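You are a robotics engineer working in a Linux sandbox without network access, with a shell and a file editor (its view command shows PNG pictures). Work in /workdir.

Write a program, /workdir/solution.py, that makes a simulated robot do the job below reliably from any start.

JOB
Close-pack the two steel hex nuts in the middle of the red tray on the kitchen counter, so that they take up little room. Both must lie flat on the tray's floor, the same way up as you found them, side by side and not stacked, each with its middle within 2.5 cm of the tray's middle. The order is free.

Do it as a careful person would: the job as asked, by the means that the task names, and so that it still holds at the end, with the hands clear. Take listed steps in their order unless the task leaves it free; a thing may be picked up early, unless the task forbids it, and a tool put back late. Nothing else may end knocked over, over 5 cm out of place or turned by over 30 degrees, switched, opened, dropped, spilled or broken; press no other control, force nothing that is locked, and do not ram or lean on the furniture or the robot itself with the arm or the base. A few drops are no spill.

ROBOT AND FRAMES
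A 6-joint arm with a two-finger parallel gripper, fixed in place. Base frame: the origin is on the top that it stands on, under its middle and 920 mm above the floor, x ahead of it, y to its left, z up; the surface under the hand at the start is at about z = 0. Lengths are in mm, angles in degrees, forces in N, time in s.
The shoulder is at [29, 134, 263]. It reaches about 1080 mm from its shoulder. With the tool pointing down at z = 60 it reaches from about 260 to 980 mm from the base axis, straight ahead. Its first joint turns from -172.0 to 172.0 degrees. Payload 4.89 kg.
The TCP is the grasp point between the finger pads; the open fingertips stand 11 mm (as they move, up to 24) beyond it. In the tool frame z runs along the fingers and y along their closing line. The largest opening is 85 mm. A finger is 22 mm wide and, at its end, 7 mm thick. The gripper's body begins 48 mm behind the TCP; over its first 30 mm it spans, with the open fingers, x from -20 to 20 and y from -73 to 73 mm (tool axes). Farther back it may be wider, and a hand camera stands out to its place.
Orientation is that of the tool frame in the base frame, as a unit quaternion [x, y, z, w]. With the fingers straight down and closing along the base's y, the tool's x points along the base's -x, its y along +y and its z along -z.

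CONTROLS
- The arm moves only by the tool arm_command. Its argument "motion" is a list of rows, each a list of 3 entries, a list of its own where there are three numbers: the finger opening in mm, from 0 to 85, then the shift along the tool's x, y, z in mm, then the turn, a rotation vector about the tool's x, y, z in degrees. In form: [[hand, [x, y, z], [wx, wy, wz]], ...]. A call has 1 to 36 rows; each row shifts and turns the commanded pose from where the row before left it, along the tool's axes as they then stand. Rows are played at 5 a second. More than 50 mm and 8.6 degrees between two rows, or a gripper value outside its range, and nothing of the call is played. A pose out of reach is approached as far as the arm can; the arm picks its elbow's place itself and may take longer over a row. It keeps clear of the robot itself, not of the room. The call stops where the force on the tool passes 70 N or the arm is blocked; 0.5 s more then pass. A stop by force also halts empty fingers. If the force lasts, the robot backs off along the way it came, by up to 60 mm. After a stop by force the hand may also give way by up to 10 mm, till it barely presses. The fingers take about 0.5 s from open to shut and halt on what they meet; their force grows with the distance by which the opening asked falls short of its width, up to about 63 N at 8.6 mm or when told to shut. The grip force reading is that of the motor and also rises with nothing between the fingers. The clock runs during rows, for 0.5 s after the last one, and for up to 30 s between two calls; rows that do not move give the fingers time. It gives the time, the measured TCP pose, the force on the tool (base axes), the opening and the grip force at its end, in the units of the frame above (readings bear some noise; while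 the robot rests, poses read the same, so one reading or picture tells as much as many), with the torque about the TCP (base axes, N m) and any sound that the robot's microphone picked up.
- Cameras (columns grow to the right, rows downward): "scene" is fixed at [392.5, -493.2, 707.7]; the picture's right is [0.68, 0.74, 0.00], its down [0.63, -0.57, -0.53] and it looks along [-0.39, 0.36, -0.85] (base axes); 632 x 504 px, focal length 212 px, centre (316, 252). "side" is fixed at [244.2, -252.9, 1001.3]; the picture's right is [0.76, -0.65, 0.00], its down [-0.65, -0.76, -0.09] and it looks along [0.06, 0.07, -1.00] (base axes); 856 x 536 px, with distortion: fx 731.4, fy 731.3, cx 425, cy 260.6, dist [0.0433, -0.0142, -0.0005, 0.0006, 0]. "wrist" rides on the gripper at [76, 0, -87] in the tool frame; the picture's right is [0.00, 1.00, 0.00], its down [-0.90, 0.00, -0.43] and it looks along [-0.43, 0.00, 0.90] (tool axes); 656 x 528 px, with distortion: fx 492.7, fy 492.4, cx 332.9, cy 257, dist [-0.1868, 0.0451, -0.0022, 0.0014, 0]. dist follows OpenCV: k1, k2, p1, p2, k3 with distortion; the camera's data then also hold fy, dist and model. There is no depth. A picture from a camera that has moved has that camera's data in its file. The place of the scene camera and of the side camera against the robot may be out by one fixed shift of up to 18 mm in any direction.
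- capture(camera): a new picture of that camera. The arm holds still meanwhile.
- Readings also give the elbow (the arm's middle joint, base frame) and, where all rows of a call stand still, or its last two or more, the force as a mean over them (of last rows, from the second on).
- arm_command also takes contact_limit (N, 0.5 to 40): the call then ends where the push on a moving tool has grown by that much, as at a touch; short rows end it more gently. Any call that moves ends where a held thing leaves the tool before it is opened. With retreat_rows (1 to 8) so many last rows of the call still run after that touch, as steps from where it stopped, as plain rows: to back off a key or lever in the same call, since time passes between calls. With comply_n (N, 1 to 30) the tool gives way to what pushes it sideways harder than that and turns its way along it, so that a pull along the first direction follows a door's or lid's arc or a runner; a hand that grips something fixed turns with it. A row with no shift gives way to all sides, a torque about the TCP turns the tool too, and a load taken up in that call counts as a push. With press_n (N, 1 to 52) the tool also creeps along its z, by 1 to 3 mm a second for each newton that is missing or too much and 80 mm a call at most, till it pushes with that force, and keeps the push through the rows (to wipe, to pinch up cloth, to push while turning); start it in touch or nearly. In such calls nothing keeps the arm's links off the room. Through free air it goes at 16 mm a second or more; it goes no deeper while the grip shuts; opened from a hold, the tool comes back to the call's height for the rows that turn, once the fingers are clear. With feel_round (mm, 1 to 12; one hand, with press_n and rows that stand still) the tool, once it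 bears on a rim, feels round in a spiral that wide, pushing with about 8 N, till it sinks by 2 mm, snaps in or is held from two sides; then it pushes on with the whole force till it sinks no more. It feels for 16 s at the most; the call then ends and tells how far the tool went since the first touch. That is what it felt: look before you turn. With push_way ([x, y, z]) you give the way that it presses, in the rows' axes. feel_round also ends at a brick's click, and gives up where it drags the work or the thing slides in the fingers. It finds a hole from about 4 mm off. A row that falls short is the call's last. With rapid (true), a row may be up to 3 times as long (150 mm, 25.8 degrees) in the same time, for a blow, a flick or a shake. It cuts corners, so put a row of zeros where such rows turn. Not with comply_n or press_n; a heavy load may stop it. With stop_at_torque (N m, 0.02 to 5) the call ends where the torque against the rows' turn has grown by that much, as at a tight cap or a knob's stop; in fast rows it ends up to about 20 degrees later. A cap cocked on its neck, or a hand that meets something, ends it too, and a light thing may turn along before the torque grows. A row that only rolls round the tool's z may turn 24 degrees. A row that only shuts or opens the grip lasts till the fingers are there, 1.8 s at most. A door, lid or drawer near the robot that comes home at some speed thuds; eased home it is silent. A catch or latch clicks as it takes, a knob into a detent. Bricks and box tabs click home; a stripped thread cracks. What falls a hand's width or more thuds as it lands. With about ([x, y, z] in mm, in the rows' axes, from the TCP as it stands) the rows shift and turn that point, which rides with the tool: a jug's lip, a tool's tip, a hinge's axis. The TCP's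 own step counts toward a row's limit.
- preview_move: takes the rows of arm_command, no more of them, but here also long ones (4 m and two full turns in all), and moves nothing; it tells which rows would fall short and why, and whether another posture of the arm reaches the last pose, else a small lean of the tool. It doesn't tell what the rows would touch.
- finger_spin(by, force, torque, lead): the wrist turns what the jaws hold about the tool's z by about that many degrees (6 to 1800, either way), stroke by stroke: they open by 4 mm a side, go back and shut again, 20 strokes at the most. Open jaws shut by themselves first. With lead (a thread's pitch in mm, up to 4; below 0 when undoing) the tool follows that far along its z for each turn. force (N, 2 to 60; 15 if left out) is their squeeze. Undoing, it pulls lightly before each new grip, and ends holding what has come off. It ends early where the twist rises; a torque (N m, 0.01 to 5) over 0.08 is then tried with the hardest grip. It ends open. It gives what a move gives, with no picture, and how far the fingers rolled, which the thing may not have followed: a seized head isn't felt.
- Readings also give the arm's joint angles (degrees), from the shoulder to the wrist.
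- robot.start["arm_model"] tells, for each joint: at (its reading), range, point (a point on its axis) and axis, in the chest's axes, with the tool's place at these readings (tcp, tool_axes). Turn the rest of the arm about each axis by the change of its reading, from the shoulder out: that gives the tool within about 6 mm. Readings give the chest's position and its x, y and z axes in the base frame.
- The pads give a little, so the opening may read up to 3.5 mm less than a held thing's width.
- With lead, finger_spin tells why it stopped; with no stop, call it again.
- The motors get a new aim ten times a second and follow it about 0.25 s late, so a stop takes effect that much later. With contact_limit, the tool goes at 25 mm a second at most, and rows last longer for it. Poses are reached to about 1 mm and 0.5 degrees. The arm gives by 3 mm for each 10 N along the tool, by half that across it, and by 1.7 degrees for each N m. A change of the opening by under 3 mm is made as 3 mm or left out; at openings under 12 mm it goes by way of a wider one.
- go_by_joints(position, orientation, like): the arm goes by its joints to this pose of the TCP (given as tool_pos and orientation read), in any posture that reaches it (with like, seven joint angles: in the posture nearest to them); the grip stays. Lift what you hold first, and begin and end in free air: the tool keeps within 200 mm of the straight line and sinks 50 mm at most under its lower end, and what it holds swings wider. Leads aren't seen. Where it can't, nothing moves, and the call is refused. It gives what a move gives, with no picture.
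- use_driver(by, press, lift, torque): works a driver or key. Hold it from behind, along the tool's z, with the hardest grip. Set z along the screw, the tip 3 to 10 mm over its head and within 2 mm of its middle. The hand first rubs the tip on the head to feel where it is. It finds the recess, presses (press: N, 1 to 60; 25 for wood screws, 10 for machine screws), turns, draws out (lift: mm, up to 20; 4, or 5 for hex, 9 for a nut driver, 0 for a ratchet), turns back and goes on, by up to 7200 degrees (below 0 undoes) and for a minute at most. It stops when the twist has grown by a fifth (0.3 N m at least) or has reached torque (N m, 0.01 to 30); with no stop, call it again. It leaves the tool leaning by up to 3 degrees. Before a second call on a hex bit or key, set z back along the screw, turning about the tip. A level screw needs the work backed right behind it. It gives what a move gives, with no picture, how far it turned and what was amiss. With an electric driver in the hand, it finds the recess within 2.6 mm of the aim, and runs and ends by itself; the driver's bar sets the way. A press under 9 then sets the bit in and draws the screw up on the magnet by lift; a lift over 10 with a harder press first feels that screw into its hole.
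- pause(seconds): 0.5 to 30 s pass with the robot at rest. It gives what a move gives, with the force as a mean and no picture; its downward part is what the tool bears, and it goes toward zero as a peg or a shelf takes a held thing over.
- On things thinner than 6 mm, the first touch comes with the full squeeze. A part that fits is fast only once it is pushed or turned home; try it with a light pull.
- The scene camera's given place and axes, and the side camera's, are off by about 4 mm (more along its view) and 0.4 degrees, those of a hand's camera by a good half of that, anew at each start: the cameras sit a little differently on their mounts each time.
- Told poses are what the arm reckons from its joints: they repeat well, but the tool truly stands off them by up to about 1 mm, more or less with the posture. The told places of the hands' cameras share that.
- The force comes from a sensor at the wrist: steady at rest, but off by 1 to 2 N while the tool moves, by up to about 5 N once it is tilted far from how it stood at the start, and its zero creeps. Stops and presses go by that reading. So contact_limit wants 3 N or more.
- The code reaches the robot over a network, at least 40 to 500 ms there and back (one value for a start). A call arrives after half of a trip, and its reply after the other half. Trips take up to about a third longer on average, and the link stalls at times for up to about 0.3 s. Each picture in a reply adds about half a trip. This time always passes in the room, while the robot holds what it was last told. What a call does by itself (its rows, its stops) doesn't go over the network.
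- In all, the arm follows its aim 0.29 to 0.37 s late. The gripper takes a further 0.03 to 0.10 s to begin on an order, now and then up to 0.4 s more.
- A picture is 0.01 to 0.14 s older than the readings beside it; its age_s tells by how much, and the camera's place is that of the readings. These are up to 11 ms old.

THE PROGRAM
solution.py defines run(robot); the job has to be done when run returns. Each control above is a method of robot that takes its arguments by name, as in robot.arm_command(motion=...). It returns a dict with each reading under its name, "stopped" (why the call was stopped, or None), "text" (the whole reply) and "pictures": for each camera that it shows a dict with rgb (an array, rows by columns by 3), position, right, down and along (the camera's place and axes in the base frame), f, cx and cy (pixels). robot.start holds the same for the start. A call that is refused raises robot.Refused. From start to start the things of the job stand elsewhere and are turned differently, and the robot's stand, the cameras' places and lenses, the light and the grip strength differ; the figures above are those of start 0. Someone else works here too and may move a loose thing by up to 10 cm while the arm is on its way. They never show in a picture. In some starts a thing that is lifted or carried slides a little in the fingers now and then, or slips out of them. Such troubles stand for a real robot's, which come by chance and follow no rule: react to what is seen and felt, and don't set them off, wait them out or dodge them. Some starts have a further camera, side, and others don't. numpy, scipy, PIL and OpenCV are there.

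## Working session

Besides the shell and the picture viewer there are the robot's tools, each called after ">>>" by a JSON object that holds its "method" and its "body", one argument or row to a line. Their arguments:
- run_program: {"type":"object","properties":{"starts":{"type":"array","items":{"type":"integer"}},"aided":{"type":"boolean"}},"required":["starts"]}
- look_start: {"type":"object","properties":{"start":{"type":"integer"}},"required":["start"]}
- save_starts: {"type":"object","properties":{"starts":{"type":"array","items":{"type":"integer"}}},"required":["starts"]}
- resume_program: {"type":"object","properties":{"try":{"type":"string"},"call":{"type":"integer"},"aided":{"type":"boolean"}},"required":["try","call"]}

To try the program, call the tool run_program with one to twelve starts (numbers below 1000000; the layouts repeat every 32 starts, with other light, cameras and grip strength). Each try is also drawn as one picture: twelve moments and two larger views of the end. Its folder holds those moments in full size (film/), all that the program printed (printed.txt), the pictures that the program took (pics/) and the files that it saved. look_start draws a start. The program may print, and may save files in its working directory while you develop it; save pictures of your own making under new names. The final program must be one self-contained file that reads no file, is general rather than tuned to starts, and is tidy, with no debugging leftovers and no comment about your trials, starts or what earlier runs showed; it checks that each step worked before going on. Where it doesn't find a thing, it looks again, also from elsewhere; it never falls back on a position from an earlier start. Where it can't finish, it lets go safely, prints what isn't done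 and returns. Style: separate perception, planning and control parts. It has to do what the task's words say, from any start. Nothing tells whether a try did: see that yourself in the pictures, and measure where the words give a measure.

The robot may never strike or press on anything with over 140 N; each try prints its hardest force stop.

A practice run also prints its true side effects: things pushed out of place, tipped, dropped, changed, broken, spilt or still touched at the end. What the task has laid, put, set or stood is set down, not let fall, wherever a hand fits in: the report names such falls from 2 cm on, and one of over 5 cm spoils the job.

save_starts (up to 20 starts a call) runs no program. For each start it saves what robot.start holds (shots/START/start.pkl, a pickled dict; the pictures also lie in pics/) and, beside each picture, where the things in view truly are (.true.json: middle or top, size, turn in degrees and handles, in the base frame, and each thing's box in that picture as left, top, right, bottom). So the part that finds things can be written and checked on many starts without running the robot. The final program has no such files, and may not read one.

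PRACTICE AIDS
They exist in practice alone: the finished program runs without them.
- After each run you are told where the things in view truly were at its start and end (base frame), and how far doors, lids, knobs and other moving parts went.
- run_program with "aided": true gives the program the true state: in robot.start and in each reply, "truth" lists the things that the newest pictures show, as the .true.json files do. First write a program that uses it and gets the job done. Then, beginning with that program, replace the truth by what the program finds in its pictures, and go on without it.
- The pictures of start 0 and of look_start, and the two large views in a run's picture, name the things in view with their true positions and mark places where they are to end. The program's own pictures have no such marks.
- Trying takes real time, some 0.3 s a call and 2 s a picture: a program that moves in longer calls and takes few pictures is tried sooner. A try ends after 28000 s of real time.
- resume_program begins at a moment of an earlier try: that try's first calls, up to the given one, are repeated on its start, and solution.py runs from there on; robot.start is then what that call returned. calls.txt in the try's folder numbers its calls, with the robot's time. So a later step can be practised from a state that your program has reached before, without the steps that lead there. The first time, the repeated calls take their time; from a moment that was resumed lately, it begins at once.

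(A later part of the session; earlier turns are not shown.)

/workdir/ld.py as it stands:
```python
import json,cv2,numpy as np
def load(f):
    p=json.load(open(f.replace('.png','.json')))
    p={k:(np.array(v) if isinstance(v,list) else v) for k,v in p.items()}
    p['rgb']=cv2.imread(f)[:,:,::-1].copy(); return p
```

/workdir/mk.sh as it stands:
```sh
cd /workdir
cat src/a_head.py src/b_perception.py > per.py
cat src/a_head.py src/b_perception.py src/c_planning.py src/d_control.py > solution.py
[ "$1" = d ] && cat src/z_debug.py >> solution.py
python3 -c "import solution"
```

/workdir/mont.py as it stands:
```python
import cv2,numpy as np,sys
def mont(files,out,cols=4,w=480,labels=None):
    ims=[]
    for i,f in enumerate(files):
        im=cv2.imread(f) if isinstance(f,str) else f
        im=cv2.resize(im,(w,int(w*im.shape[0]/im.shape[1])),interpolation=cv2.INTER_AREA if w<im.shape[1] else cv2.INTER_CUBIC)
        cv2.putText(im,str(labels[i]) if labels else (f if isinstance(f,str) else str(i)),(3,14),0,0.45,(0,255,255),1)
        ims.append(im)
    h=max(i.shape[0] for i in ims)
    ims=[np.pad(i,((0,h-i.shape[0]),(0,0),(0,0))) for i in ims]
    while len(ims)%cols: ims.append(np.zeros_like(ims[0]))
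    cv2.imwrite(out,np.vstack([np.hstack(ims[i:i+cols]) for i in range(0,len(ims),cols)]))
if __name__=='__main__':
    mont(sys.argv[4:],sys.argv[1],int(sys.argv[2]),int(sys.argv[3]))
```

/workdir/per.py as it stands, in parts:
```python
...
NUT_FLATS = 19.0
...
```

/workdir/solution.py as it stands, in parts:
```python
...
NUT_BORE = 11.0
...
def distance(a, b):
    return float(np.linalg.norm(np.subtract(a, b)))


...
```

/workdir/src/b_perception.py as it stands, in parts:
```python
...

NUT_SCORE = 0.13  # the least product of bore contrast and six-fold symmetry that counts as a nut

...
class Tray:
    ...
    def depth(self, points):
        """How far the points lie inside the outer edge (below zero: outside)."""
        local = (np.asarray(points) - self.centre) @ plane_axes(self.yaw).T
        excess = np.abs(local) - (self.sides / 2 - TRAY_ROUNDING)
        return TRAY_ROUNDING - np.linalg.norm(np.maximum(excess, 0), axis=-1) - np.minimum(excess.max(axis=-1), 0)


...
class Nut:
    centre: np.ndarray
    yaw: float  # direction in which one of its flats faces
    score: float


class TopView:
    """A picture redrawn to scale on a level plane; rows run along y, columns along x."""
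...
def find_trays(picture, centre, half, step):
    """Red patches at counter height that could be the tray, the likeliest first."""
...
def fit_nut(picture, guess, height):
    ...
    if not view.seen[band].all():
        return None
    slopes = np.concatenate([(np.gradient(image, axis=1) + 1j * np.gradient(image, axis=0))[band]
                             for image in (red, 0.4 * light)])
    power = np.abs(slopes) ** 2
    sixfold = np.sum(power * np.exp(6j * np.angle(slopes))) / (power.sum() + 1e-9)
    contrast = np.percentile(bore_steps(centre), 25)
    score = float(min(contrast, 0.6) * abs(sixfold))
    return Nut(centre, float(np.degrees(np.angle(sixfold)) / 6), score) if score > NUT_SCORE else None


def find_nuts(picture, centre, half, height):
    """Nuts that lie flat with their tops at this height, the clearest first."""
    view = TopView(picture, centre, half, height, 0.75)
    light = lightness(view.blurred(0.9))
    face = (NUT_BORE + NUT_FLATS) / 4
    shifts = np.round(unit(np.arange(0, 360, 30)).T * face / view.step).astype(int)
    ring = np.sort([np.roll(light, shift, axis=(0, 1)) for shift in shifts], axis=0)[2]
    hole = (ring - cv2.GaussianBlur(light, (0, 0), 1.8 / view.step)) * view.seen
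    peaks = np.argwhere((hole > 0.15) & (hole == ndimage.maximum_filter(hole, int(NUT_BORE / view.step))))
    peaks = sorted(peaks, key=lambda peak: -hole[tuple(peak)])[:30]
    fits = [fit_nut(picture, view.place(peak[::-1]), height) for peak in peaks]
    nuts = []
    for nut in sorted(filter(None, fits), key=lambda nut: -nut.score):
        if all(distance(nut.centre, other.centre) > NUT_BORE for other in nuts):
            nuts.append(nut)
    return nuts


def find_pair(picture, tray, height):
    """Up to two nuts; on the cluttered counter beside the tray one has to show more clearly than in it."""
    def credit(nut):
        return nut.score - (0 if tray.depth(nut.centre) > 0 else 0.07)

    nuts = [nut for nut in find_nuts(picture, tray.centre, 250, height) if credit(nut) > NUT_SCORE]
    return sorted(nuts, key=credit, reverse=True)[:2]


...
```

View /workdir/m.png

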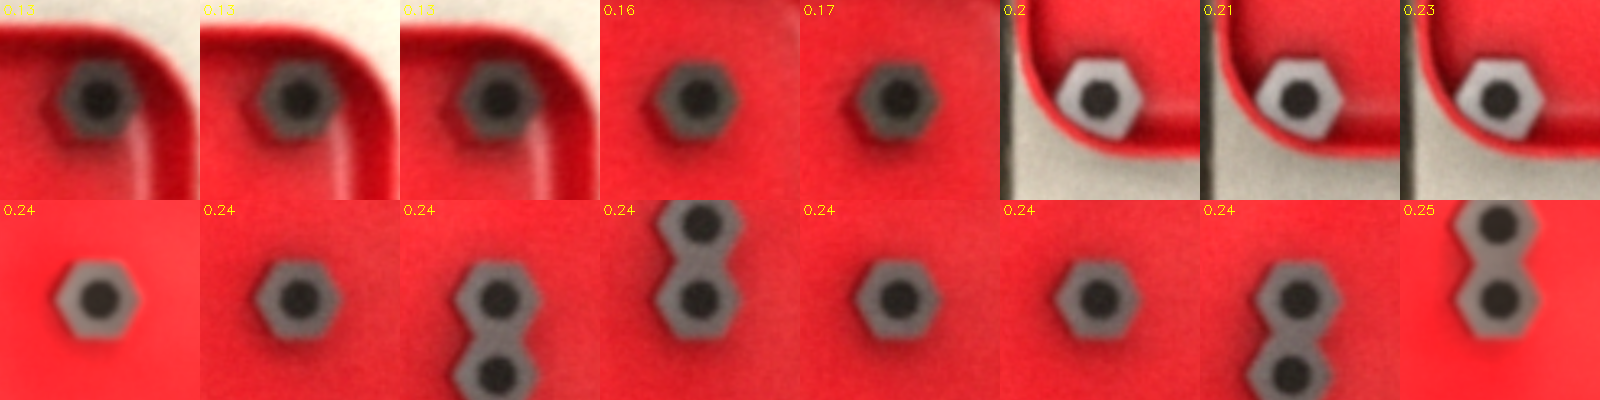

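```bash
cd /workdir && python3 - <<'E'
def sub(f, a, b):
    s = open(f).read()
    assert s.count(a) == 1, (f, a, s.count(a))
    open(f, 'w').write(s.replace(a, b))
B='src/b_perception.py'
sub(B,"NUT_SCORE = 0.13","NUT_SCORE = 0.09")
sub(B,'''    """Up to two nuts; on the cluttered counter beside the tray one has to show more clearly than in it."""
    def credit(nut):
        return nut.score - (0 if tray.depth(nut.centre) > 0 else 0.07)
''','''    """Up to two nuts; at the rim and on the cluttered counter one has to show more clearly than in the tray."""
    def credit(nut):
        return nut.score - (0 if tray.depth(nut.centre) > NUT_FLATS / 2 else 0.11)
''')
E
sh mk.sh; cat > t7.py <<'E'
import numpy as np, glob, solution as N
from ld import load
from mont import mont
from multiprocessing import Pool
def one(f):
    p=load(f); z=p['position'][2]
    if '000_' in f or z>450: return []
    if z>300:
        t=[t for t in N.find_trays(p,p['position'][:2]+[60,0],420,1.0) if t.misfit<0.08]
        if not t: return []
        r=N.find_pair(p,t[0],13)
        return [('far',f,len(r),[(round(n.score,2),round(float(t[0].depth(n.centre)))) for n in r])]
    c=p['position'][:2]+p['along'][:2]*(z-13)/-p['along'][2]
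    return [('near',f,round(n.score,2),n.centre) for n in N.find_nuts(p,c,66,13) if n.score<0.2]
fs=sorted(glob.glob('runs/02[045678]_*/pics/*wrist.png'))
with Pool(6) as P: R=sum(P.map(one,fs,8),[])
far=[r for r in R if r[0]=='far']; near=sorted([r for r in R if r[0]=='near'],key=lambda r:-r[2])
print(len(far),'not two:',[r for r in far if r[2]!=2]); print('with one off the floor:',sorted({r[1].split('/')[1] for r in far if any(d<9 for s,d in r[3])}))
print('weak near',len(near),[(r[2]) for r in near])
near=near[::max(1,len(near)//16)][:16]
if near: mont([np.clip(N.TopView(load(r[1]),r[3],25,13,0.25).rgb[...,::-1]*1.3,0,255).astype(np.uint8) for r in near],'m.png',8,200,[r[2] for r in near])
E
OMP_NUM_THREADS=1 timeout 570 python3 t7.py
```

```text
390 not two: []
with one off the floor: ['025_start1', '025_start13', '025_start5', '026_start5']
weak near 129 [0.19, 0.19, 0.18, 0.18, 0.16, 0.14, 0.14, 0.13, 0.13, 0.13, 0.12, 0.12, 0.12, 0.12, 0.12, 0.12, 0.12, 0.12, 0.12, 0.11, 0.11, 0.11, 0.11, 0.11, 0.11, 0.11, 0.11, 0.11, 0.11, 0.11, 0.11, 0.11, 0.11, 0.11, 0.11, 0.11, 0.11, 0.11, 0.1, 0.1, 0.1, 0.1, 0.1, 0.1, 0.1, 0.1, 0.1, 0.1, 0.1, 0.1, 0.1, 0.1, 0.1, 0.1, 0.1, 0.1, 0.1, 0.1, 0.1, 0.1, 0.1, 0.1, 0.1, 0.1, 0.1, 0.1, 0.1, 0.1, 0.1, 0.1, 0.1, 0.1, 0.1, 0.1, 0.1, 0.1, 0.1, 0.1, 0.1, 0.1, 0.1, 0.1, 0.1, 0.1, 0.1, 0.09, 0.09, 0.09, 0.09, 0.09, 0.09, 0.09, 0.09, 0.09, 0.09, 0.09, 0.09, 0.09, 0.09, 0.09, 0.09, 0.09, 0.09, 0.09, 0.09, 0.09, 0.09, 0.09, 0.09, 0.09, 0.09, 0.09, 0.09, 0.09, 0.09, 0.09, 0.09, 0.09, 0.09, 0.09, 0.09, 0.09, 0.09, 0.09, 0.09, 0.09, 0.09, 0.09, 0.09]
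```

View /workdir/m.png

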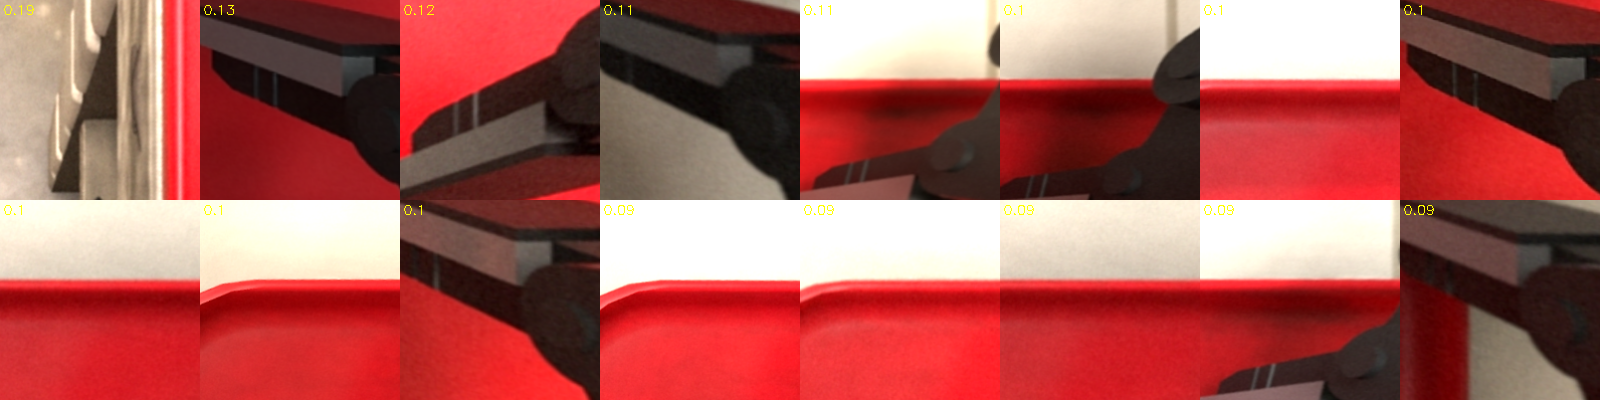

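```bash
cd /workdir && python3 - <<'E'
def sub(f, a, b):
    s = open(f).read()
    assert s.count(a) == 1, (f, a, s.count(a))
    open(f, 'w').write(s.replace(a, b))
B='src/b_perception.py'
sub(B,"NUT_SCORE = 0.09  # the least product of bore contrast and six-fold symmetry that counts as a nut\n\n\n","")
sub(B,"    score: float\n","    score: float  # the contrast of its bore times the six-fold symmetry of its edges\n")
sub(B,"score) if score > NUT_SCORE else None","score)")
sub(B,"def find_nuts(picture, centre, half, height):","def find_nuts(picture, centre, half, height, least_score=0.15):")
sub(B,"        if all(distance(nut.centre, other.centre) > NUT_BORE for other in nuts):","        if nut.score > least_score and all(distance(nut.centre, other.centre) > NUT_BORE for other in nuts):")
sub(B,'''    def credit(nut):
        return nut.score - (0 if tray.depth(nut.centre) > NUT_FLATS / 2 else 0.11)

    nuts = [nut for nut in find_nuts(picture, tray.centre, 250, height) if credit(nut) > NUT_SCORE]
    return sorted(nuts, key=credit, reverse=True)[:2]
''','''    def margin(nut):
        return nut.score - (0.09 if tray.depth(nut.centre) > NUT_FLATS / 2 else 0.2)

    nuts = [nut for nut in find_nuts(picture, tray.centre, 250, height, least_score=0) if margin(nut) > 0]
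    return sorted(nuts, key=margin, reverse=True)[:2]
''')
E
sh mk.sh; awk 'length>120' solution.py; grep -n NUT_SCORE solution.py; sed -n 44,76p solution.py; sed -n 168,232p solution.py; OMP_NUM_THREADS=1 timeout 570 python3 t7.py
```

```text
def distance(a, b):
    return float(np.linalg.norm(np.subtract(a, b)))


# ---------------------------------------------------------------- perception

@dataclass
class Tray:
    centre: np.ndarray
    yaw: float
    sides: np.ndarray
    misfit: float

    def depth(self, points):
        """How far the points lie inside the outer edge (below zero: outside)."""
        local = (np.asarray(points) - self.centre) @ plane_axes(self.yaw).T
        excess = np.abs(local) - (self.sides / 2 - TRAY_ROUNDING)
        return TRAY_ROUNDING - np.linalg.norm(np.maximum(excess, 0), axis=-1) - np.minimum(excess.max(axis=-1), 0)


@dataclass
class Nut:
    centre: np.ndarray
    yaw: float  # direction in which one of its flats faces
    score: float  # the contrast of its bore times the six-fold symmetry of its edges


class TopView:
    """A picture redrawn to scale on a level plane; rows run along y, columns along x."""

    def __init__(self, picture, centre, half, height, step):
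        self.step = step
        self.origin = np.asarray(centre, float) - half
def fit_nut(picture, guess, height):
    """Centre from the rim of the bore, turn from the straight edges around it."""
    view = TopView(picture, guess, NUT_CORNERS, height, 0.25)
    rgb = view.blurred(0.4)
    light, red = lightness(rgb), redness(rgb)
    spokes = unit(np.arange(0, 360, 7.5)).T
    bore = NUT_BORE / 2

    def bore_steps(centres):
        outer, inner = (view.sample(light, centres[..., None, :] + spokes * (bore + gap)) for gap in (0.9, -0.9))
        return outer - inner

    def misfit(centres):
        return -np.tanh(bore_steps(centres)).mean(axis=-1)

    grid = guess + np.array(list(product(np.linspace(-3, 3, 9), repeat=2)))
    simplex = grid[np.argmin(misfit(grid))] + np.array([[0, 0], [0.5, 0], [0, 0.5]])
    centre = optimize.minimize(misfit, simplex[0], method="Nelder-Mead",
                               options=dict(initial_simplex=simplex, xatol=0.03, fatol=1e-4)).x
    rows, columns = np.indices(light.shape)
    radius = np.linalg.norm(view.place(np.dstack([columns, rows])) - centre, axis=2)
    band = (radius > NUT_FLATS / 2 - 1.5) & (radius < NUT_CORNERS / 2 + 0.7)
    if not view.seen[band].all():
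        return None
    slopes = np.concatenate([(np.gradient(image, axis=1) + 1j * np.gradient(image, axis=0))[band]
                             for image in (red, 0.4 * light)])
    power = np.abs(slopes) ** 2
    sixfold = np.sum(power * np.exp(6j * np.angle(slopes))) / (power.sum() + 1e-9)
    contrast = np.percentile(bore_steps(centre), 25)
    score = float(min(contrast, 0.6) * abs(sixfold))
    return Nut(centre, float(np.degrees(np.angle(sixfold)) / 6), score)


def find_nuts(picture, centre, half, height, least_score=0.15):
    """Nuts that lie flat with their tops at this height, the clearest first."""
    view = TopView(picture, centre, half, height, 0.75)
    light = lightness(view.blurred(0.9))
    face = (NUT_BORE + NUT_FLATS) / 4
    shifts = np.round(unit(np.arange(0, 360, 30)).T * face / view.step).astype(int)
    ring = np.sort([np.roll(light, shift, axis=(0, 1)) for shift in shifts], axis=0)[2]
    hole = (ring - cv2.GaussianBlur(light, (0, 0), 1.8 / view.step)) * view.seen
    peaks = np.argwhere((hole > 0.15) & (hole == ndimage.maximum_filter(hole, int(NUT_BORE / view.step))))
    peaks = sorted(peaks, key=lambda peak: -hole[tuple(peak)])[:30]
    fits = [fit_nut(picture, view.place(peak[::-1]), height) for peak in peaks]
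    nuts = []
    for nut in sorted(filter(None, fits), key=lambda nut: -nut.score):
        if nut.score > least_score and all(distance(nut.centre, other.centre) > NUT_BORE for other in nuts):
            nuts.append(nut)
    return nuts


def find_pair(picture, tray, height):
    """Up to two nuts; at the rim and on the cluttered counter one has to show more clearly than in the tray."""
    def margin(nut):
        return nut.score - (0.09 if tray.depth(nut.centre) > NUT_FLATS / 2 else 0.2)

    nuts = [nut for nut in find_nuts(picture, tray.centre, 250, height, least_score=0) if margin(nut) > 0]
    return sorted(nuts, key=margin, reverse=True)[:2]


def camera_error(sightings, height):
    """The hand camera's true place less its told one, at yaw 0, from one nut seen in several views.

    A sighting is the hand's yaw, the camera's place and the nut's apparent centre. The error
    turns with the hand while the nut stays where it is. None if the sightings don't agree.
390 not two: []
with one off the floor: ['025_start1', '025_start13', '025_start5', '026_start5']
weak near 5 [0.19, 0.19, 0.18, 0.18, 0.16]
```

>>> {"method": "run_program", "body": {
  "starts": [58,59,60,61,62,63,1001,2002,3003,4004,5005,6006]
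}}

```text
start 58: the program ran to its end; ended at 106 s after 68 calls; force stops 0; side effects: none; picture: runs/029_start58/film.png
truly, at the start (base frame, mm): axle nut middle [440.0, -260.0, 8.0], turned 15.0 degrees; glass tray top [480.0, -340.0, 4.0], turned 90.0 degrees; axle nut middle [440.0, -420.0, 8.0], turned 45.0 degrees
truly, at the end (base frame, mm): axle nut middle [480.0, -349.0, 8.0], turned 89.0 degrees; glass tray top [480.0, -340.0, 4.0], turned 90.0 degrees; axle nut middle [478.0, -330.0, 8.0], turned 29.0 degrees; glass tray middle [480.0, -340.0, 9.0], turned 90.0 degrees; juice jug middle [688.0, -390.0, 95.0], turned 60.0 degrees; serving spoon middle [807.0, -358.0, 163.0], turned -113.0 degrees; cleaning cloth middle [502.0, -627.0, 1.0], its own corners [[414.0, -723.0, 3.0], [609.0, -695.0, 1.0], [588.0, -538.0, 1.0], [394.0, -565.0, 1.0]], 100% lying open; clear tub middle [700.0, -570.0, 63.0], turned 20.0 degrees
Looking again: the nut isn't between the fingers.
Done: the nuts lie flat to flat, 10 and 10 mm from the tray's middle.

start 59: the program ran to its end; ended at 85 s after 61 calls; force stops 0; side effects: none; picture: runs/029_start59/film.png
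truly, at the start (base frame, mm): axle nut middle [440.0, -260.0, 8.0], turned 15.0 degrees; glass tray top [480.0, -340.0, 4.0], turned 90.0 degrees; axle nut middle [440.0, -420.0, 8.0], turned 45.0 degrees; glass tray middle [480.0, -340.0, 9.0], turned 90.0 degrees; juice jug middle [688.0, -390.0, 95.0], turned 60.0 degrees; cleaning cloth middle [502.0, -627.0, 1.0], its own corners [[414.0, -723.0, 3.0], [609.0, -695.0, 1.0], [588.0, -538.0, 1.0], [394.0, -565.0, 1.0]], 100% lying open; clear tub middle [700.0, -570.0, 63.0], turned 20.0 degrees
truly, at the end (base frame, mm): axle nut middle [477.0, -350.0, 8.0], turned 31.0 degrees; glass tray top [480.0, -340.0, 4.0], turned 90.0 degrees; axle nut middle [477.0, -331.0, 8.0], turned 31.0 degrees; glass tray middle [480.0, -340.0, 9.0], turned 90.0 degrees; juice jug middle [688.0, -390.0, 95.0], turned 60.0 degrees; serving spoon middle [807.0, -358.0, 163.0], turned -113.0 degrees; cleaning cloth middle [502.0, -627.0, 1.0], its own corners [[414.0, -723.0, 3.0], [609.0, -695.0, 1.0], [588.0, -538.0, 1.0], [394.0, -565.0, 1.0]], 100% lying open; clear tub middle [700.0, -570.0, 63.0], turned 20.0 degrees
Done: the nuts lie flat to flat, 10 and 10 mm from the tray's middle.

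start 60: the program ran to its end; ended at 93 s after 59 calls; force stops 0; side effects: none; picture: runs/029_start60/film.png
truly, at the start (base frame, mm): axle nut middle [440.0, -260.0, 8.0], turned 15.0 degrees; glass tray top [480.0, -340.0, 4.0], turned 90.0 degrees; axle nut middle [440.0, -420.0, 8.0], turned 45.0 degrees; plastic bowl middle [805.0, 70.0, 164.0], turned 0.0 degrees; plate middle [835.0, 13.0, 359.0], turned 0.0 degrees; plate middle [835.0, 44.0, 359.0], turned 0.0 degrees; plate middle [835.0, -18.0, 359.0], turned 0.0 degrees; plate middle [835.0, 75.0, 359.0], turned 0.0 degrees; plate middle [835.0, -49.0, 359.0], turned 0.0 degrees; plate middle [835.0, 106.0, 359.0], turned 0.0 degrees; plastic bowl middle [805.0, -100.0, 159.0], turned 0.0 degrees; plate middle [835.0, -80.0, 359.0], turned 0.0 degrees; plate middle [835.0, -111.0, 359.0], turned 0.0 degrees; plastic bowl middle [805.0, 215.0, 154.0], turned 0.0 degrees; plate middle [835.0, -142.0, 359.0], turned 0.0 degrees; plate middle [835.0, -173.0, 359.0], turned 0.0 degrees
truly, at the end (base frame, mm): axle nut middle [479.0, -351.0, 8.0], turned 30.0 degrees; glass tray top [480.0, -340.0, 4.0], turned 90.0 degrees; axle nut middle [479.0, -332.0, 8.0], turned 30.0 degrees; glass tray middle [480.0, -340.0, 9.0], turned 90.0 degrees; juice jug middle [688.0, -390.0, 95.0], turned 60.0 degrees; serving spoon middle [807.0, -358.0, 163.0], turned -113.0 degrees; cleaning cloth middle [502.0, -627.0, 1.0], its own corners [[414.0, -723.0, 3.0], [609.0, -695.0, 1.0], [588.0, -538.0, 1.0], [394.0, -565.0, 1.0]], 100% lying open; clear tub middle [700.0, -570.0, 63.0], turned 20.0 degrees
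Done: the nuts lie flat to flat, 9 and 10 mm from the tray's middle.

start 61: the program ran to its end; ended at 97 s after 59 calls; force stops 0; side effects: none; picture: runs/029_start61/film.png
truly, at the start (base frame, mm): axle nut middle [440.0, -260.0, 8.0], turned 15.0 degrees; glass tray top [480.0, -340.0, 4.0], turned 90.0 degrees; axle nut middle [440.0, -420.0, 8.0], turned 45.0 degrees; plastic bowl middle [805.0, 70.0, 164.0], turned 0.0 degrees; plastic bowl middle [805.0, 215.0, 154.0], turned 0.0 degrees; plate middle [835.0, 75.0, 359.0], turned 0.0 degrees; plate middle [835.0, 44.0, 359.0], turned 0.0 degrees; plate middle [835.0, 106.0, 359.0], turned 0.0 degrees; plate middle [835.0, 13.0, 359.0], turned 0.0 degrees; plastic bowl middle [805.0, -100.0, 159.0], turned 0.0 degrees; plate middle [835.0, -18.0, 359.0], turned 0.0 degrees; plate middle [835.0, -49.0, 359.0], turned 0.0 degrees; spice jar middle [338.0, 315.0, 365.0], turned 25.0 degrees; plate middle [835.0, -80.0, 359.0], turned 0.0 degrees; plate middle [835.0, -111.0, 359.0], turned 0.0 degrees; mug middle [283.0, 301.0, 146.0], turned -15.0 degrees
truly, at the end (base frame, mm): axle nut middle [479.0, -348.0, 8.0], turned 30.0 degrees; glass tray top [480.0, -340.0, 4.0], turned 90.0 degrees; axle nut middle [479.0, -329.0, 8.0], turned 30.0 degrees; glass tray middle [480.0, -340.0, 9.0], turned 90.0 degrees; juice jug middle [688.0, -390.0, 95.0], turned 60.0 degrees; serving spoon middle [807.0, -358.0, 163.0], turned -113.0 degrees; cleaning cloth middle [502.0, -627.0, 1.0], its own corners [[414.0, -723.0, 3.0], [609.0, -695.0, 1.0], [588.0, -538.0, 1.0], [394.0, -565.0, 1.0]], 100% lying open; clear tub middle [700.0, -570.0, 63.0], turned 20.0 degrees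; plate middle [835.0, -173.0, 359.0], turned 0.0 degrees
Done: the nuts lie flat to flat, 10 and 9 mm from the tray's middle.

start 62: the program ran to its end; ended at 106 s after 60 calls; force stops 0; side effects: none; picture: runs/029_start62/film.png
truly, at the start (base frame, mm): axle nut middle [440.0, -260.0, 8.0], turned 15.0 degrees; glass tray top [480.0, -340.0, 4.0], turned 90.0 degrees; axle nut middle [440.0, -420.0, 8.0], turned 45.0 degrees; glass tray middle [480.0, -340.0, 9.0], turned 90.0 degrees; juice jug middle [688.0, -390.0, 95.0], turned 60.0 degrees; serving spoon middle [807.0, -358.0, 163.0], turned -113.0 degrees; plastic bowl middle [805.0, -100.0, 159.0], turned 0.0 degrees; plate middle [835.0, -173.0, 359.0], turned 0.0 degrees; plate middle [835.0, -142.0, 359.0], turned 0.0 degrees; wooden paddle middle [851.0, -416.0, 141.0], turned 0.0 degrees; clear tub middle [700.0, -570.0, 63.0], turned 20.0 degrees; plate middle [835.0, -111.0, 359.0], turned 0.0 degrees; utensil crock middle [850.0, -380.0, 80.0], turned 0.0 degrees; serving spoon middle [894.0, -358.0, 179.0], turned 112.0 degrees; plate middle [835.0, -80.0, 359.0], turned 0.0 degrees; plate middle [835.0, -49.0, 359.0], turned 0.0 degrees
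truly, at the end (base frame, mm): axle nut middle [480.0, -348.0, 8.0], turned 30.0 degrees; glass tray top [480.0, -340.0, 4.0], turned 90.0 degrees; axle nut middle [479.0, -329.0, 8.0], turned 30.0 degrees; glass tray middle [480.0, -340.0, 9.0], turned 90.0 degrees; juice jug middle [688.0, -390.0, 95.0], turned 60.0 degrees; serving spoon middle [807.0, -358.0, 163.0], turned -113.0 degrees; cleaning cloth middle [502.0, -627.0, 1.0], its own corners [[414.0, -723.0, 3.0], [609.0, -695.0, 1.0], [588.0, -538.0, 1.0], [394.0, -565.0, 1.0]], 100% lying open; clear tub middle [700.0, -570.0, 63.0], turned 20.0 degrees; plate middle [835.0, -173.0, 359.0], turned 0.0 degrees
Done: the nuts lie flat to flat, 11 and 9 mm from the tray's middle.

start 63: the program ran to its end; ended at 114 s after 71 calls; force stops 0; side effects: none; picture: runs/029_start63/film.png
truly, at the start (base frame, mm): axle nut middle [440.0, -260.0, 8.0], turned 15.0 degrees; glass tray top [480.0, -340.0, 4.0], turned 90.0 degrees; axle nut middle [440.0, -420.0, 8.0], turned 45.0 degrees; glass tray middle [480.0, -340.0, 9.0], turned 90.0 degrees; cleaning cloth middle [502.0, -627.0, 1.0], its own corners [[414.0, -723.0, 3.0], [609.0, -695.0, 1.0], [588.0, -538.0, 1.0], [394.0, -565.0, 1.0]], 100% lying open
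truly, at the end (base frame, mm): axle nut middle [479.0, -348.0, 8.0], turned 30.0 degrees; glass tray top [480.0, -340.0, 4.0], turned 90.0 degrees; axle nut middle [479.0, -329.0, 8.0], turned 30.0 degrees; glass tray middle [480.0, -340.0, 9.0], turned 90.0 degrees; juice jug middle [688.0, -390.0, 95.0], turned 60.0 degrees; serving spoon middle [807.0, -358.0, 163.0], turned -113.0 degrees; cleaning cloth middle [502.0, -627.0, 1.0], its own corners [[414.0, -723.0, 3.0], [609.0, -695.0, 1.0], [588.0, -538.0, 1.0], [394.0, -565.0, 1.0]], 100% lying open; clear tub middle [700.0, -570.0, 63.0], turned 20.0 degrees
Looking again: the nut isn't between the fingers.
Done: the nuts lie flat to flat, 8 and 11 mm from the tray's middle.

start 1001: the program ran to its end; ended at 91 s after 59 calls; force stops 0; side effects: none; picture: runs/029_start1001/film.png
truly, at the start (base frame, mm): axle nut middle [440.0, -260.0, 8.0], turned 15.0 degrees; glass tray top [480.0, -340.0, 4.0], turned 90.0 degrees; axle nut middle [440.0, -420.0, 8.0], turned 45.0 degrees
truly, at the end (base frame, mm): axle nut middle [477.0, -350.0, 8.0], turned 30.0 degrees; glass tray top [480.0, -340.0, 4.0], turned 90.0 degrees; axle nut middle [478.0, -331.0, 8.0], turned 30.0 degrees; glass tray middle [480.0, -340.0, 9.0], turned 90.0 degrees; juice jug middle [688.0, -390.0, 95.0], turned 60.0 degrees; cleaning cloth middle [502.0, -627.0, 1.0], its own corners [[414.0, -723.0, 3.0], [609.0, -695.0, 1.0], [588.0, -538.0, 1.0], [394.0, -565.0, 1.0]], 100% lying open; clear tub middle [700.0, -570.0, 63.0], turned 20.0 degrees
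Done: the nuts lie flat to flat, 9 and 10 mm from the tray's middle.

start 2002: the program ran to its end; ended at 98 s after 59 calls; force stops 0; side effects: none; picture: runs/029_start2002/film.png
truly, at the start (base frame, mm): axle nut middle [440.0, -260.0, 8.0], turned 15.0 degrees; glass tray top [480.0, -340.0, 4.0], turned 90.0 degrees; axle nut middle [440.0, -420.0, 8.0], turned 45.0 degrees; glass tray middle [480.0, -340.0, 9.0], turned 90.0 degrees; cleaning cloth middle [502.0, -627.0, 1.0], its own corners [[414.0, -723.0, 3.0], [609.0, -695.0, 1.0], [588.0, -538.0, 1.0], [394.0, -565.0, 1.0]], 100% lying open; juice jug middle [688.0, -390.0, 95.0], turned 60.0 degrees; clear tub middle [700.0, -570.0, 63.0], turned 20.0 degrees
truly, at the end (base frame, mm): axle nut middle [479.0, -349.0, 8.0], turned 30.0 degrees; glass tray top [480.0, -340.0, 4.0], turned 90.0 degrees; axle nut middle [479.0, -330.0, 8.0], turned 30.0 degrees; glass tray middle [480.0, -340.0, 9.0], turned 90.0 degrees; juice jug middle [688.0, -390.0, 95.0], turned 60.0 degrees; serving spoon middle [807.0, -358.0, 163.0], turned -113.0 degrees; cleaning cloth middle [502.0, -627.0, 1.0], its own corners [[414.0, -723.0, 3.0], [609.0, -695.0, 1.0], [588.0, -538.0, 1.0], [394.0, -565.0, 1.0]], 100% lying open; clear tub middle [700.0, -570.0, 63.0], turned 20.0 degrees
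Done: the nuts lie flat to flat, 10 and 9 mm from the tray's middle.

start 3003: the program ran to its end; ended at 97 s after 59 calls; force stops 0; side effects: none; picture: runs/029_start3003/film.png
truly, at the start (base frame, mm): axle nut middle [440.0, -260.0, 8.0], turned 15.0 degrees; glass tray top [480.0, -340.0, 4.0], turned 90.0 degrees; axle nut middle [440.0, -420.0, 8.0], turned 45.0 degrees
truly, at the end (base frame, mm): axle nut middle [480.0, -349.0, 8.0], turned 30.0 degrees; glass tray top [480.0, -340.0, 4.0], turned 90.0 degrees; axle nut middle [480.0, -329.0, 8.0], turned 30.0 degrees; glass tray middle [480.0, -340.0, 9.0], turned 90.0 degrees; juice jug middle [688.0, -390.0, 95.0], turned 60.0 degrees; serving spoon middle [807.0, -358.0, 163.0], turned -113.0 degrees; cleaning cloth middle [502.0, -627.0, 1.0], its own corners [[414.0, -723.0, 3.0], [609.0, -695.0, 1.0], [588.0, -538.0, 1.0], [394.0, -565.0, 1.0]], 100% lying open; clear tub middle [700.0, -570.0, 63.0], turned 20.0 degrees; plate middle [835.0, -173.0, 359.0], turned 0.0 degrees
Done: the nuts lie flat to flat, 10 and 9 mm from the tray's middle.

start 4004: the program ran to its end; ended at 90 s after 64 calls; force stops 0; side effects: none; picture: runs/029_start4004/film.png
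truly, at the start (base frame, mm): axle nut middle [490.0, -260.0, 8.0], turned 15.0 degrees; glass tray top [530.0, -340.0, 4.0], turned 90.0 degrees; axle nut middle [490.0, -420.0, 8.0], turned 45.0 degrees; glass tray middle [530.0, -340.0, 9.0], turned 90.0 degrees; cleaning cloth middle [552.0, -627.0, 1.0], its own corners [[464.0, -723.0, 3.0], [659.0, -695.0, 1.0], [638.0, -538.0, 1.0], [444.0, -565.0, 1.0]], 100% lying open
truly, at the end (base frame, mm): axle nut middle [531.0, -349.0, 8.0], turned 29.0 degrees; glass tray top [530.0, -340.0, 4.0], turned 90.0 degrees; axle nut middle [531.0, -330.0, 8.0], turned 30.0 degrees; glass tray middle [530.0, -340.0, 9.0], turned 90.0 degrees; juice jug middle [738.0, -390.0, 95.0], turned 60.0 degrees; cleaning cloth middle [552.0, -627.0, 1.0], its own corners [[464.0, -723.0, 3.0], [659.0, -695.0, 1.0], [638.0, -538.0, 1.0], [444.0, -565.0, 1.0]], 100% lying open; clear tub middle [750.0, -570.0, 63.0], turned 20.0 degrees
Looking again: a nut is no longer where it was.
Done: the nuts lie flat to flat, 10 and 10 mm from the tray's middle.

start 5005: the program ran to its end; ended at 84 s after 60 calls; force stops 0; side effects: none; picture: runs/029_start5005/film.png
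truly, at the start (base frame, mm): axle nut middle [440.0, -260.0, 8.0], turned 15.0 degrees; glass tray top [480.0, -340.0, 4.0], turned 90.0 degrees; axle nut middle [440.0, -420.0, 8.0], turned 45.0 degrees; cleaning cloth middle [502.0, -627.0, 1.0], its own corners [[414.0, -723.0, 3.0], [609.0, -695.0, 1.0], [588.0, -538.0, 1.0], [394.0, -565.0, 1.0]], 100% lying open; glass tray middle [480.0, -340.0, 9.0], turned 90.0 degrees
truly, at the end (base frame, mm): axle nut middle [480.0, -350.0, 8.0], turned 30.0 degrees; glass tray top [480.0, -340.0, 4.0], turned 90.0 degrees; axle nut middle [480.0, -331.0, 8.0], turned 30.0 degrees; glass tray middle [480.0, -340.0, 9.0], turned 90.0 degrees; juice jug middle [688.0, -390.0, 95.0], turned 60.0 degrees; serving spoon middle [807.0, -358.0, 163.0], turned -113.0 degrees; cleaning cloth middle [502.0, -627.0, 1.0], its own corners [[414.0, -723.0, 3.0], [609.0, -695.0, 1.0], [588.0, -538.0, 1.0], [394.0, -565.0, 1.0]], 100% lying open; clear tub middle [700.0, -570.0, 63.0], turned 20.0 degrees; plate middle [835.0, -173.0, 359.0], turned 0.0 degrees
Done: the nuts lie flat to flat, 9 and 10 mm from the tray's middle.

start 6006: the program ran to its end; ended at 90 s after 59 calls; force stops 0; side effects: none; picture: runs/029_start6006/film.png
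truly, at the start (base frame, mm): axle nut middle [440.0, -260.0, 8.0], turned 15.0 degrees; glass tray top [480.0, -340.0, 4.0], turned 90.0 degrees; axle nut middle [440.0, -420.0, 8.0], turned 45.0 degrees
truly, at the end (base frame, mm): axle nut middle [481.0, -350.0, 8.0], turned 30.0 degrees; glass tray top [480.0, -340.0, 4.0], turned 90.0 degrees; axle nut middle [482.0, -331.0, 8.0], turned 30.0 degrees; glass tray middle [480.0, -340.0, 9.0], turned 90.0 degrees; juice jug middle [688.0, -390.0, 95.0], turned 60.0 degrees; cleaning cloth middle [502.0, -627.0, 1.0], its own corners [[414.0, -723.0, 3.0], [609.0, -695.0, 1.0], [588.0, -538.0, 1.0], [394.0, -565.0, 1.0]], 100% lying open; clear tub middle [700.0, -570.0, 63.0], turned 20.0 degrees
Done: the nuts lie flat to flat, 9 and 10 mm from the tray's middle.
```

```bash
cd /workdir && python3 - <<'E'
import glob, cv2, numpy as np, solution as N
from mont import mont
from ld import load
ims, labels = [], []
for d in sorted(glob.glob('runs/029_start*')):
    fs = sorted(glob.glob(d + '/pics/*wrist.png'))
    ims.append(cv2.imread(fs[-1])[30:360, 130:530]); labels.append(d[9:])
    if 'Looking' in open(d+'/printed.txt').read():
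        print(d)
        for f in fs[1:]:
            p=load(f)
            if p['position'][2]>300:
                t=N.find_trays(p,p['position'][:2]+[60,0],420,1.0)[0]
                print('  ',f[-13:-10],sorted(np.round(n.centre-t.centre).tolist()[::-1] for n in N.find_pair(p,t,13)))
mont(ims, 'm1.png', 6, 300, labels)
E
cmp solution.py runs/029_start6006/solution.py && echo same; cp solution.py sol_final.py
```

```text
runs/029_start4004
   002 [[-81.0, -39.0], [80.0, -40.0]]
   007 [[-80.0, -39.0], [90.0, 29.0]]
   019 [[-81.0, -40.0], [90.0, 29.0]]
   042 [[-22.0, 2.0], [90.0, 29.0]]
   065 [[-22.0, 2.0], [21.0, 2.0]]
   079 [[-10.0, 2.0], [9.0, 2.0]]
runs/029_start58
   002 [[-80.0, -40.0], [80.0, -39.0]]
   014 [[-80.0, -40.0], [80.0, -39.0]]
   037 [[-80.0, -40.0], [22.0, -0.0]]
   048 [[-87.0, 46.0], [23.0, -0.0]]
   071 [[-22.0, 0.0], [23.0, -0.0]]
   085 [[-10.0, 0.0], [9.0, -1.0]]
runs/029_start63
   002 [[-80.0, -39.0], [79.0, -39.0]]
   014 [[-80.0, -39.0], [79.0, -39.0]]
   026 [[-80.0, -39.0], [6.0, -1.0]]
   051 [[-80.0, -39.0], [23.0, 0.0]]
   074 [[-21.0, -1.0], [23.0, -0.0]]
   089 [[-8.0, -0.0], [11.0, 0.0]]
same
```

View /workdir/m1.png

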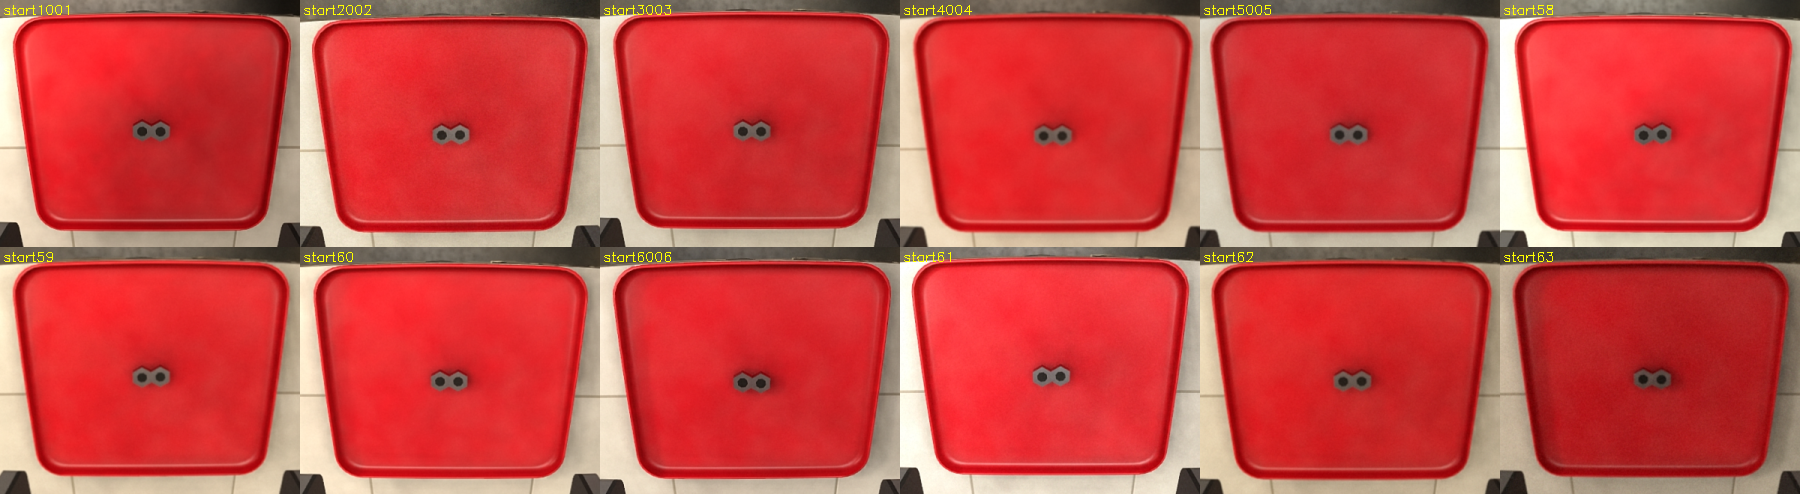

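>>> {"method": "run_program", "body": {
  "starts": [96]
}}

```text
start 96: the program ran to its end; ended at 28 s after 17 calls; force stops 0; side effects: none; picture: runs/030_start96/film.png
truly, at the start (base frame, mm): axle nut middle [390.0, -310.0, 8.0], turned 15.0 degrees; glass tray top [430.0, -390.0, 4.0], turned 90.0 degrees; axle nut middle [390.0, -470.0, 8.0], turned 45.0 degrees; spice jar middle [138.0, 265.0, 365.0], turned 23.0 degrees; spice jar middle [64.0, 265.0, 365.0], turned -18.0 degrees; spice jar middle [213.0, 265.0, 365.0], turned 23.0 degrees; spice jar middle [-10.0, 265.0, 365.0], turned 15.0 degrees; spice jar middle [288.0, 265.0, 365.0], turned 25.0 degrees; spice jar middle [-92.0, 265.0, 365.0], turned -8.0 degrees; mug middle [233.0, 251.0, 146.0], turned -15.0 degrees; storage jar middle [78.0, 380.0, 387.0], turned -17.0 degrees; storage jar lid middle [78.0, 380.0, 440.0], turned -17.0 degrees; storage jar middle [239.0, 380.0, 417.0], turned -2.0 degrees; stacking tray middle [110.0, 308.0, 98.0], turned 0.0 degrees; storage jar middle [-28.0, 380.0, 377.0], turned -17.0 degrees; mug middle [124.0, 242.0, 50.0], turned -25.0 degrees
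truly, at the end (base frame, mm): axle nut middle [390.0, -310.0, 8.0], turned 15.0 degrees; glass tray top [430.0, -390.0, 4.0], turned 90.0 degrees; axle nut middle [390.0, -470.0, 8.0], turned 45.0 degrees; spice jar middle [138.0, 265.0, 365.0], turned 23.0 degrees; spice jar middle [64.0, 265.0, 365.0], turned -18.0 degrees; spice jar middle [213.0, 265.0, 365.0], turned 23.0 degrees; spice jar middle [-10.0, 265.0, 365.0], turned 15.0 degrees; spice jar middle [288.0, 265.0, 365.0], turned 25.0 degrees; mug middle [233.0, 251.0, 146.0], turned -15.0 degrees; spice jar middle [-92.0, 265.0, 365.0], turned -8.0 degrees; storage jar middle [162.0, 380.0, 407.0], turned -1.0 degrees; storage jar middle [78.0, 380.0, 387.0], turned -17.0 degrees; storage jar lid middle [78.0, 380.0, 440.0], turned -17.0 degrees; storage jar middle [239.0, 380.0, 417.0], turned -2.0 degrees; stacking tray middle [110.0, 308.0, 98.0], turned 0.0 degrees; storage jar middle [-28.0, 380.0, 377.0], turned -17.0 degrees
Not done: the nuts are not packed in the tray's middle; the arm can't turn towards the tray without pressing on something beside it.
```

```bash
cd /workdir && tail -3 runs/030_start96/calls.txt && printf 'def run(robot):\n    print([l for l in robot.start["text"].splitlines() if "leant" in l or "stopped" in l or "joint angles" in l])\n' > solution.py
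```

```text
15 24.0 s arm_command
16 25.6 s arm_command
17 28.0 s arm_command
```

>>> {"method": "resume_program", "body": {
  "try": "030_start96",
  "call": 16
}}

```text
start 96: the program ran to its end; ended at 26 s after 0 calls; force stops 0; side effects: none; picture: runs/031_start96/film.png
truly, at the start (base frame, mm): axle nut middle [390.0, -310.0, 8.0], turned 15.0 degrees; glass tray top [430.0, -390.0, 4.0], turned 90.0 degrees; axle nut middle [390.0, -470.0, 8.0], turned 45.0 degrees; spice jar middle [138.0, 265.0, 365.0], turned 23.0 degrees; spice jar middle [64.0, 265.0, 365.0], turned -18.0 degrees; spice jar middle [213.0, 265.0, 365.0], turned 23.0 degrees; spice jar middle [-10.0, 265.0, 365.0], turned 15.0 degrees; spice jar middle [288.0, 265.0, 365.0], turned 25.0 degrees; spice jar middle [-92.0, 265.0, 365.0], turned -8.0 degrees; mug middle [233.0, 251.0, 146.0], turned -15.0 degrees; storage jar middle [78.0, 380.0, 387.0], turned -17.0 degrees; storage jar lid middle [78.0, 380.0, 440.0], turned -17.0 degrees; storage jar middle [239.0, 380.0, 417.0], turned -2.0 degrees; stacking tray middle [110.0, 308.0, 98.0], turned 0.0 degrees; storage jar middle [-28.0, 380.0, 377.0], turned -17.0 degrees; mug middle [124.0, 242.0, 50.0], turned -25.0 degrees
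truly, at the end (base frame, mm): axle nut middle [390.0, -310.0, 8.0], turned 15.0 degrees; glass tray top [430.0, -390.0, 4.0], turned 90.0 degrees; axle nut middle [390.0, -470.0, 8.0], turned 45.0 degrees; spice jar middle [138.0, 265.0, 365.0], turned 23.0 degrees; spice jar middle [64.0, 265.0, 365.0], turned -18.0 degrees; spice jar middle [-10.0, 265.0, 365.0], turned 15.0 degrees; spice jar middle [288.0, 265.0, 365.0], turned 25.0 degrees; mug middle [233.0, 251.0, 146.0], turned -15.0 degrees; spice jar middle [-92.0, 265.0, 365.0], turned -8.0 degrees; storage jar middle [162.0, 380.0, 407.0], turned -1.0 degrees; storage jar middle [78.0, 380.0, 387.0], turned -17.0 degrees; storage jar lid middle [78.0, 380.0, 440.0], turned -17.0 degrees; storage jar middle [239.0, 380.0, 417.0], turned -2.0 degrees; stacking tray middle [110.0, 308.0, 98.0], turned 0.0 degrees; mug middle [124.0, 242.0, 50.0], turned -25.0 degrees; storage jar middle [-28.0, 380.0, 377.0], turned -17.0 degrees
['joint angles: [4.1, -40.8, 0.0, 129.2, 56.2, 112.8, -0.6]', 'the upper arm leant on something, up to 7 N']
```

```bash
cd /workdir && cp sol_final.py solution.py && cmp solution.py runs/030_start96/solution.py && python3 -c "import solution; print('final file in place')" && wc -l solution.py
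```

```text
final file in place
726 solution.py
```

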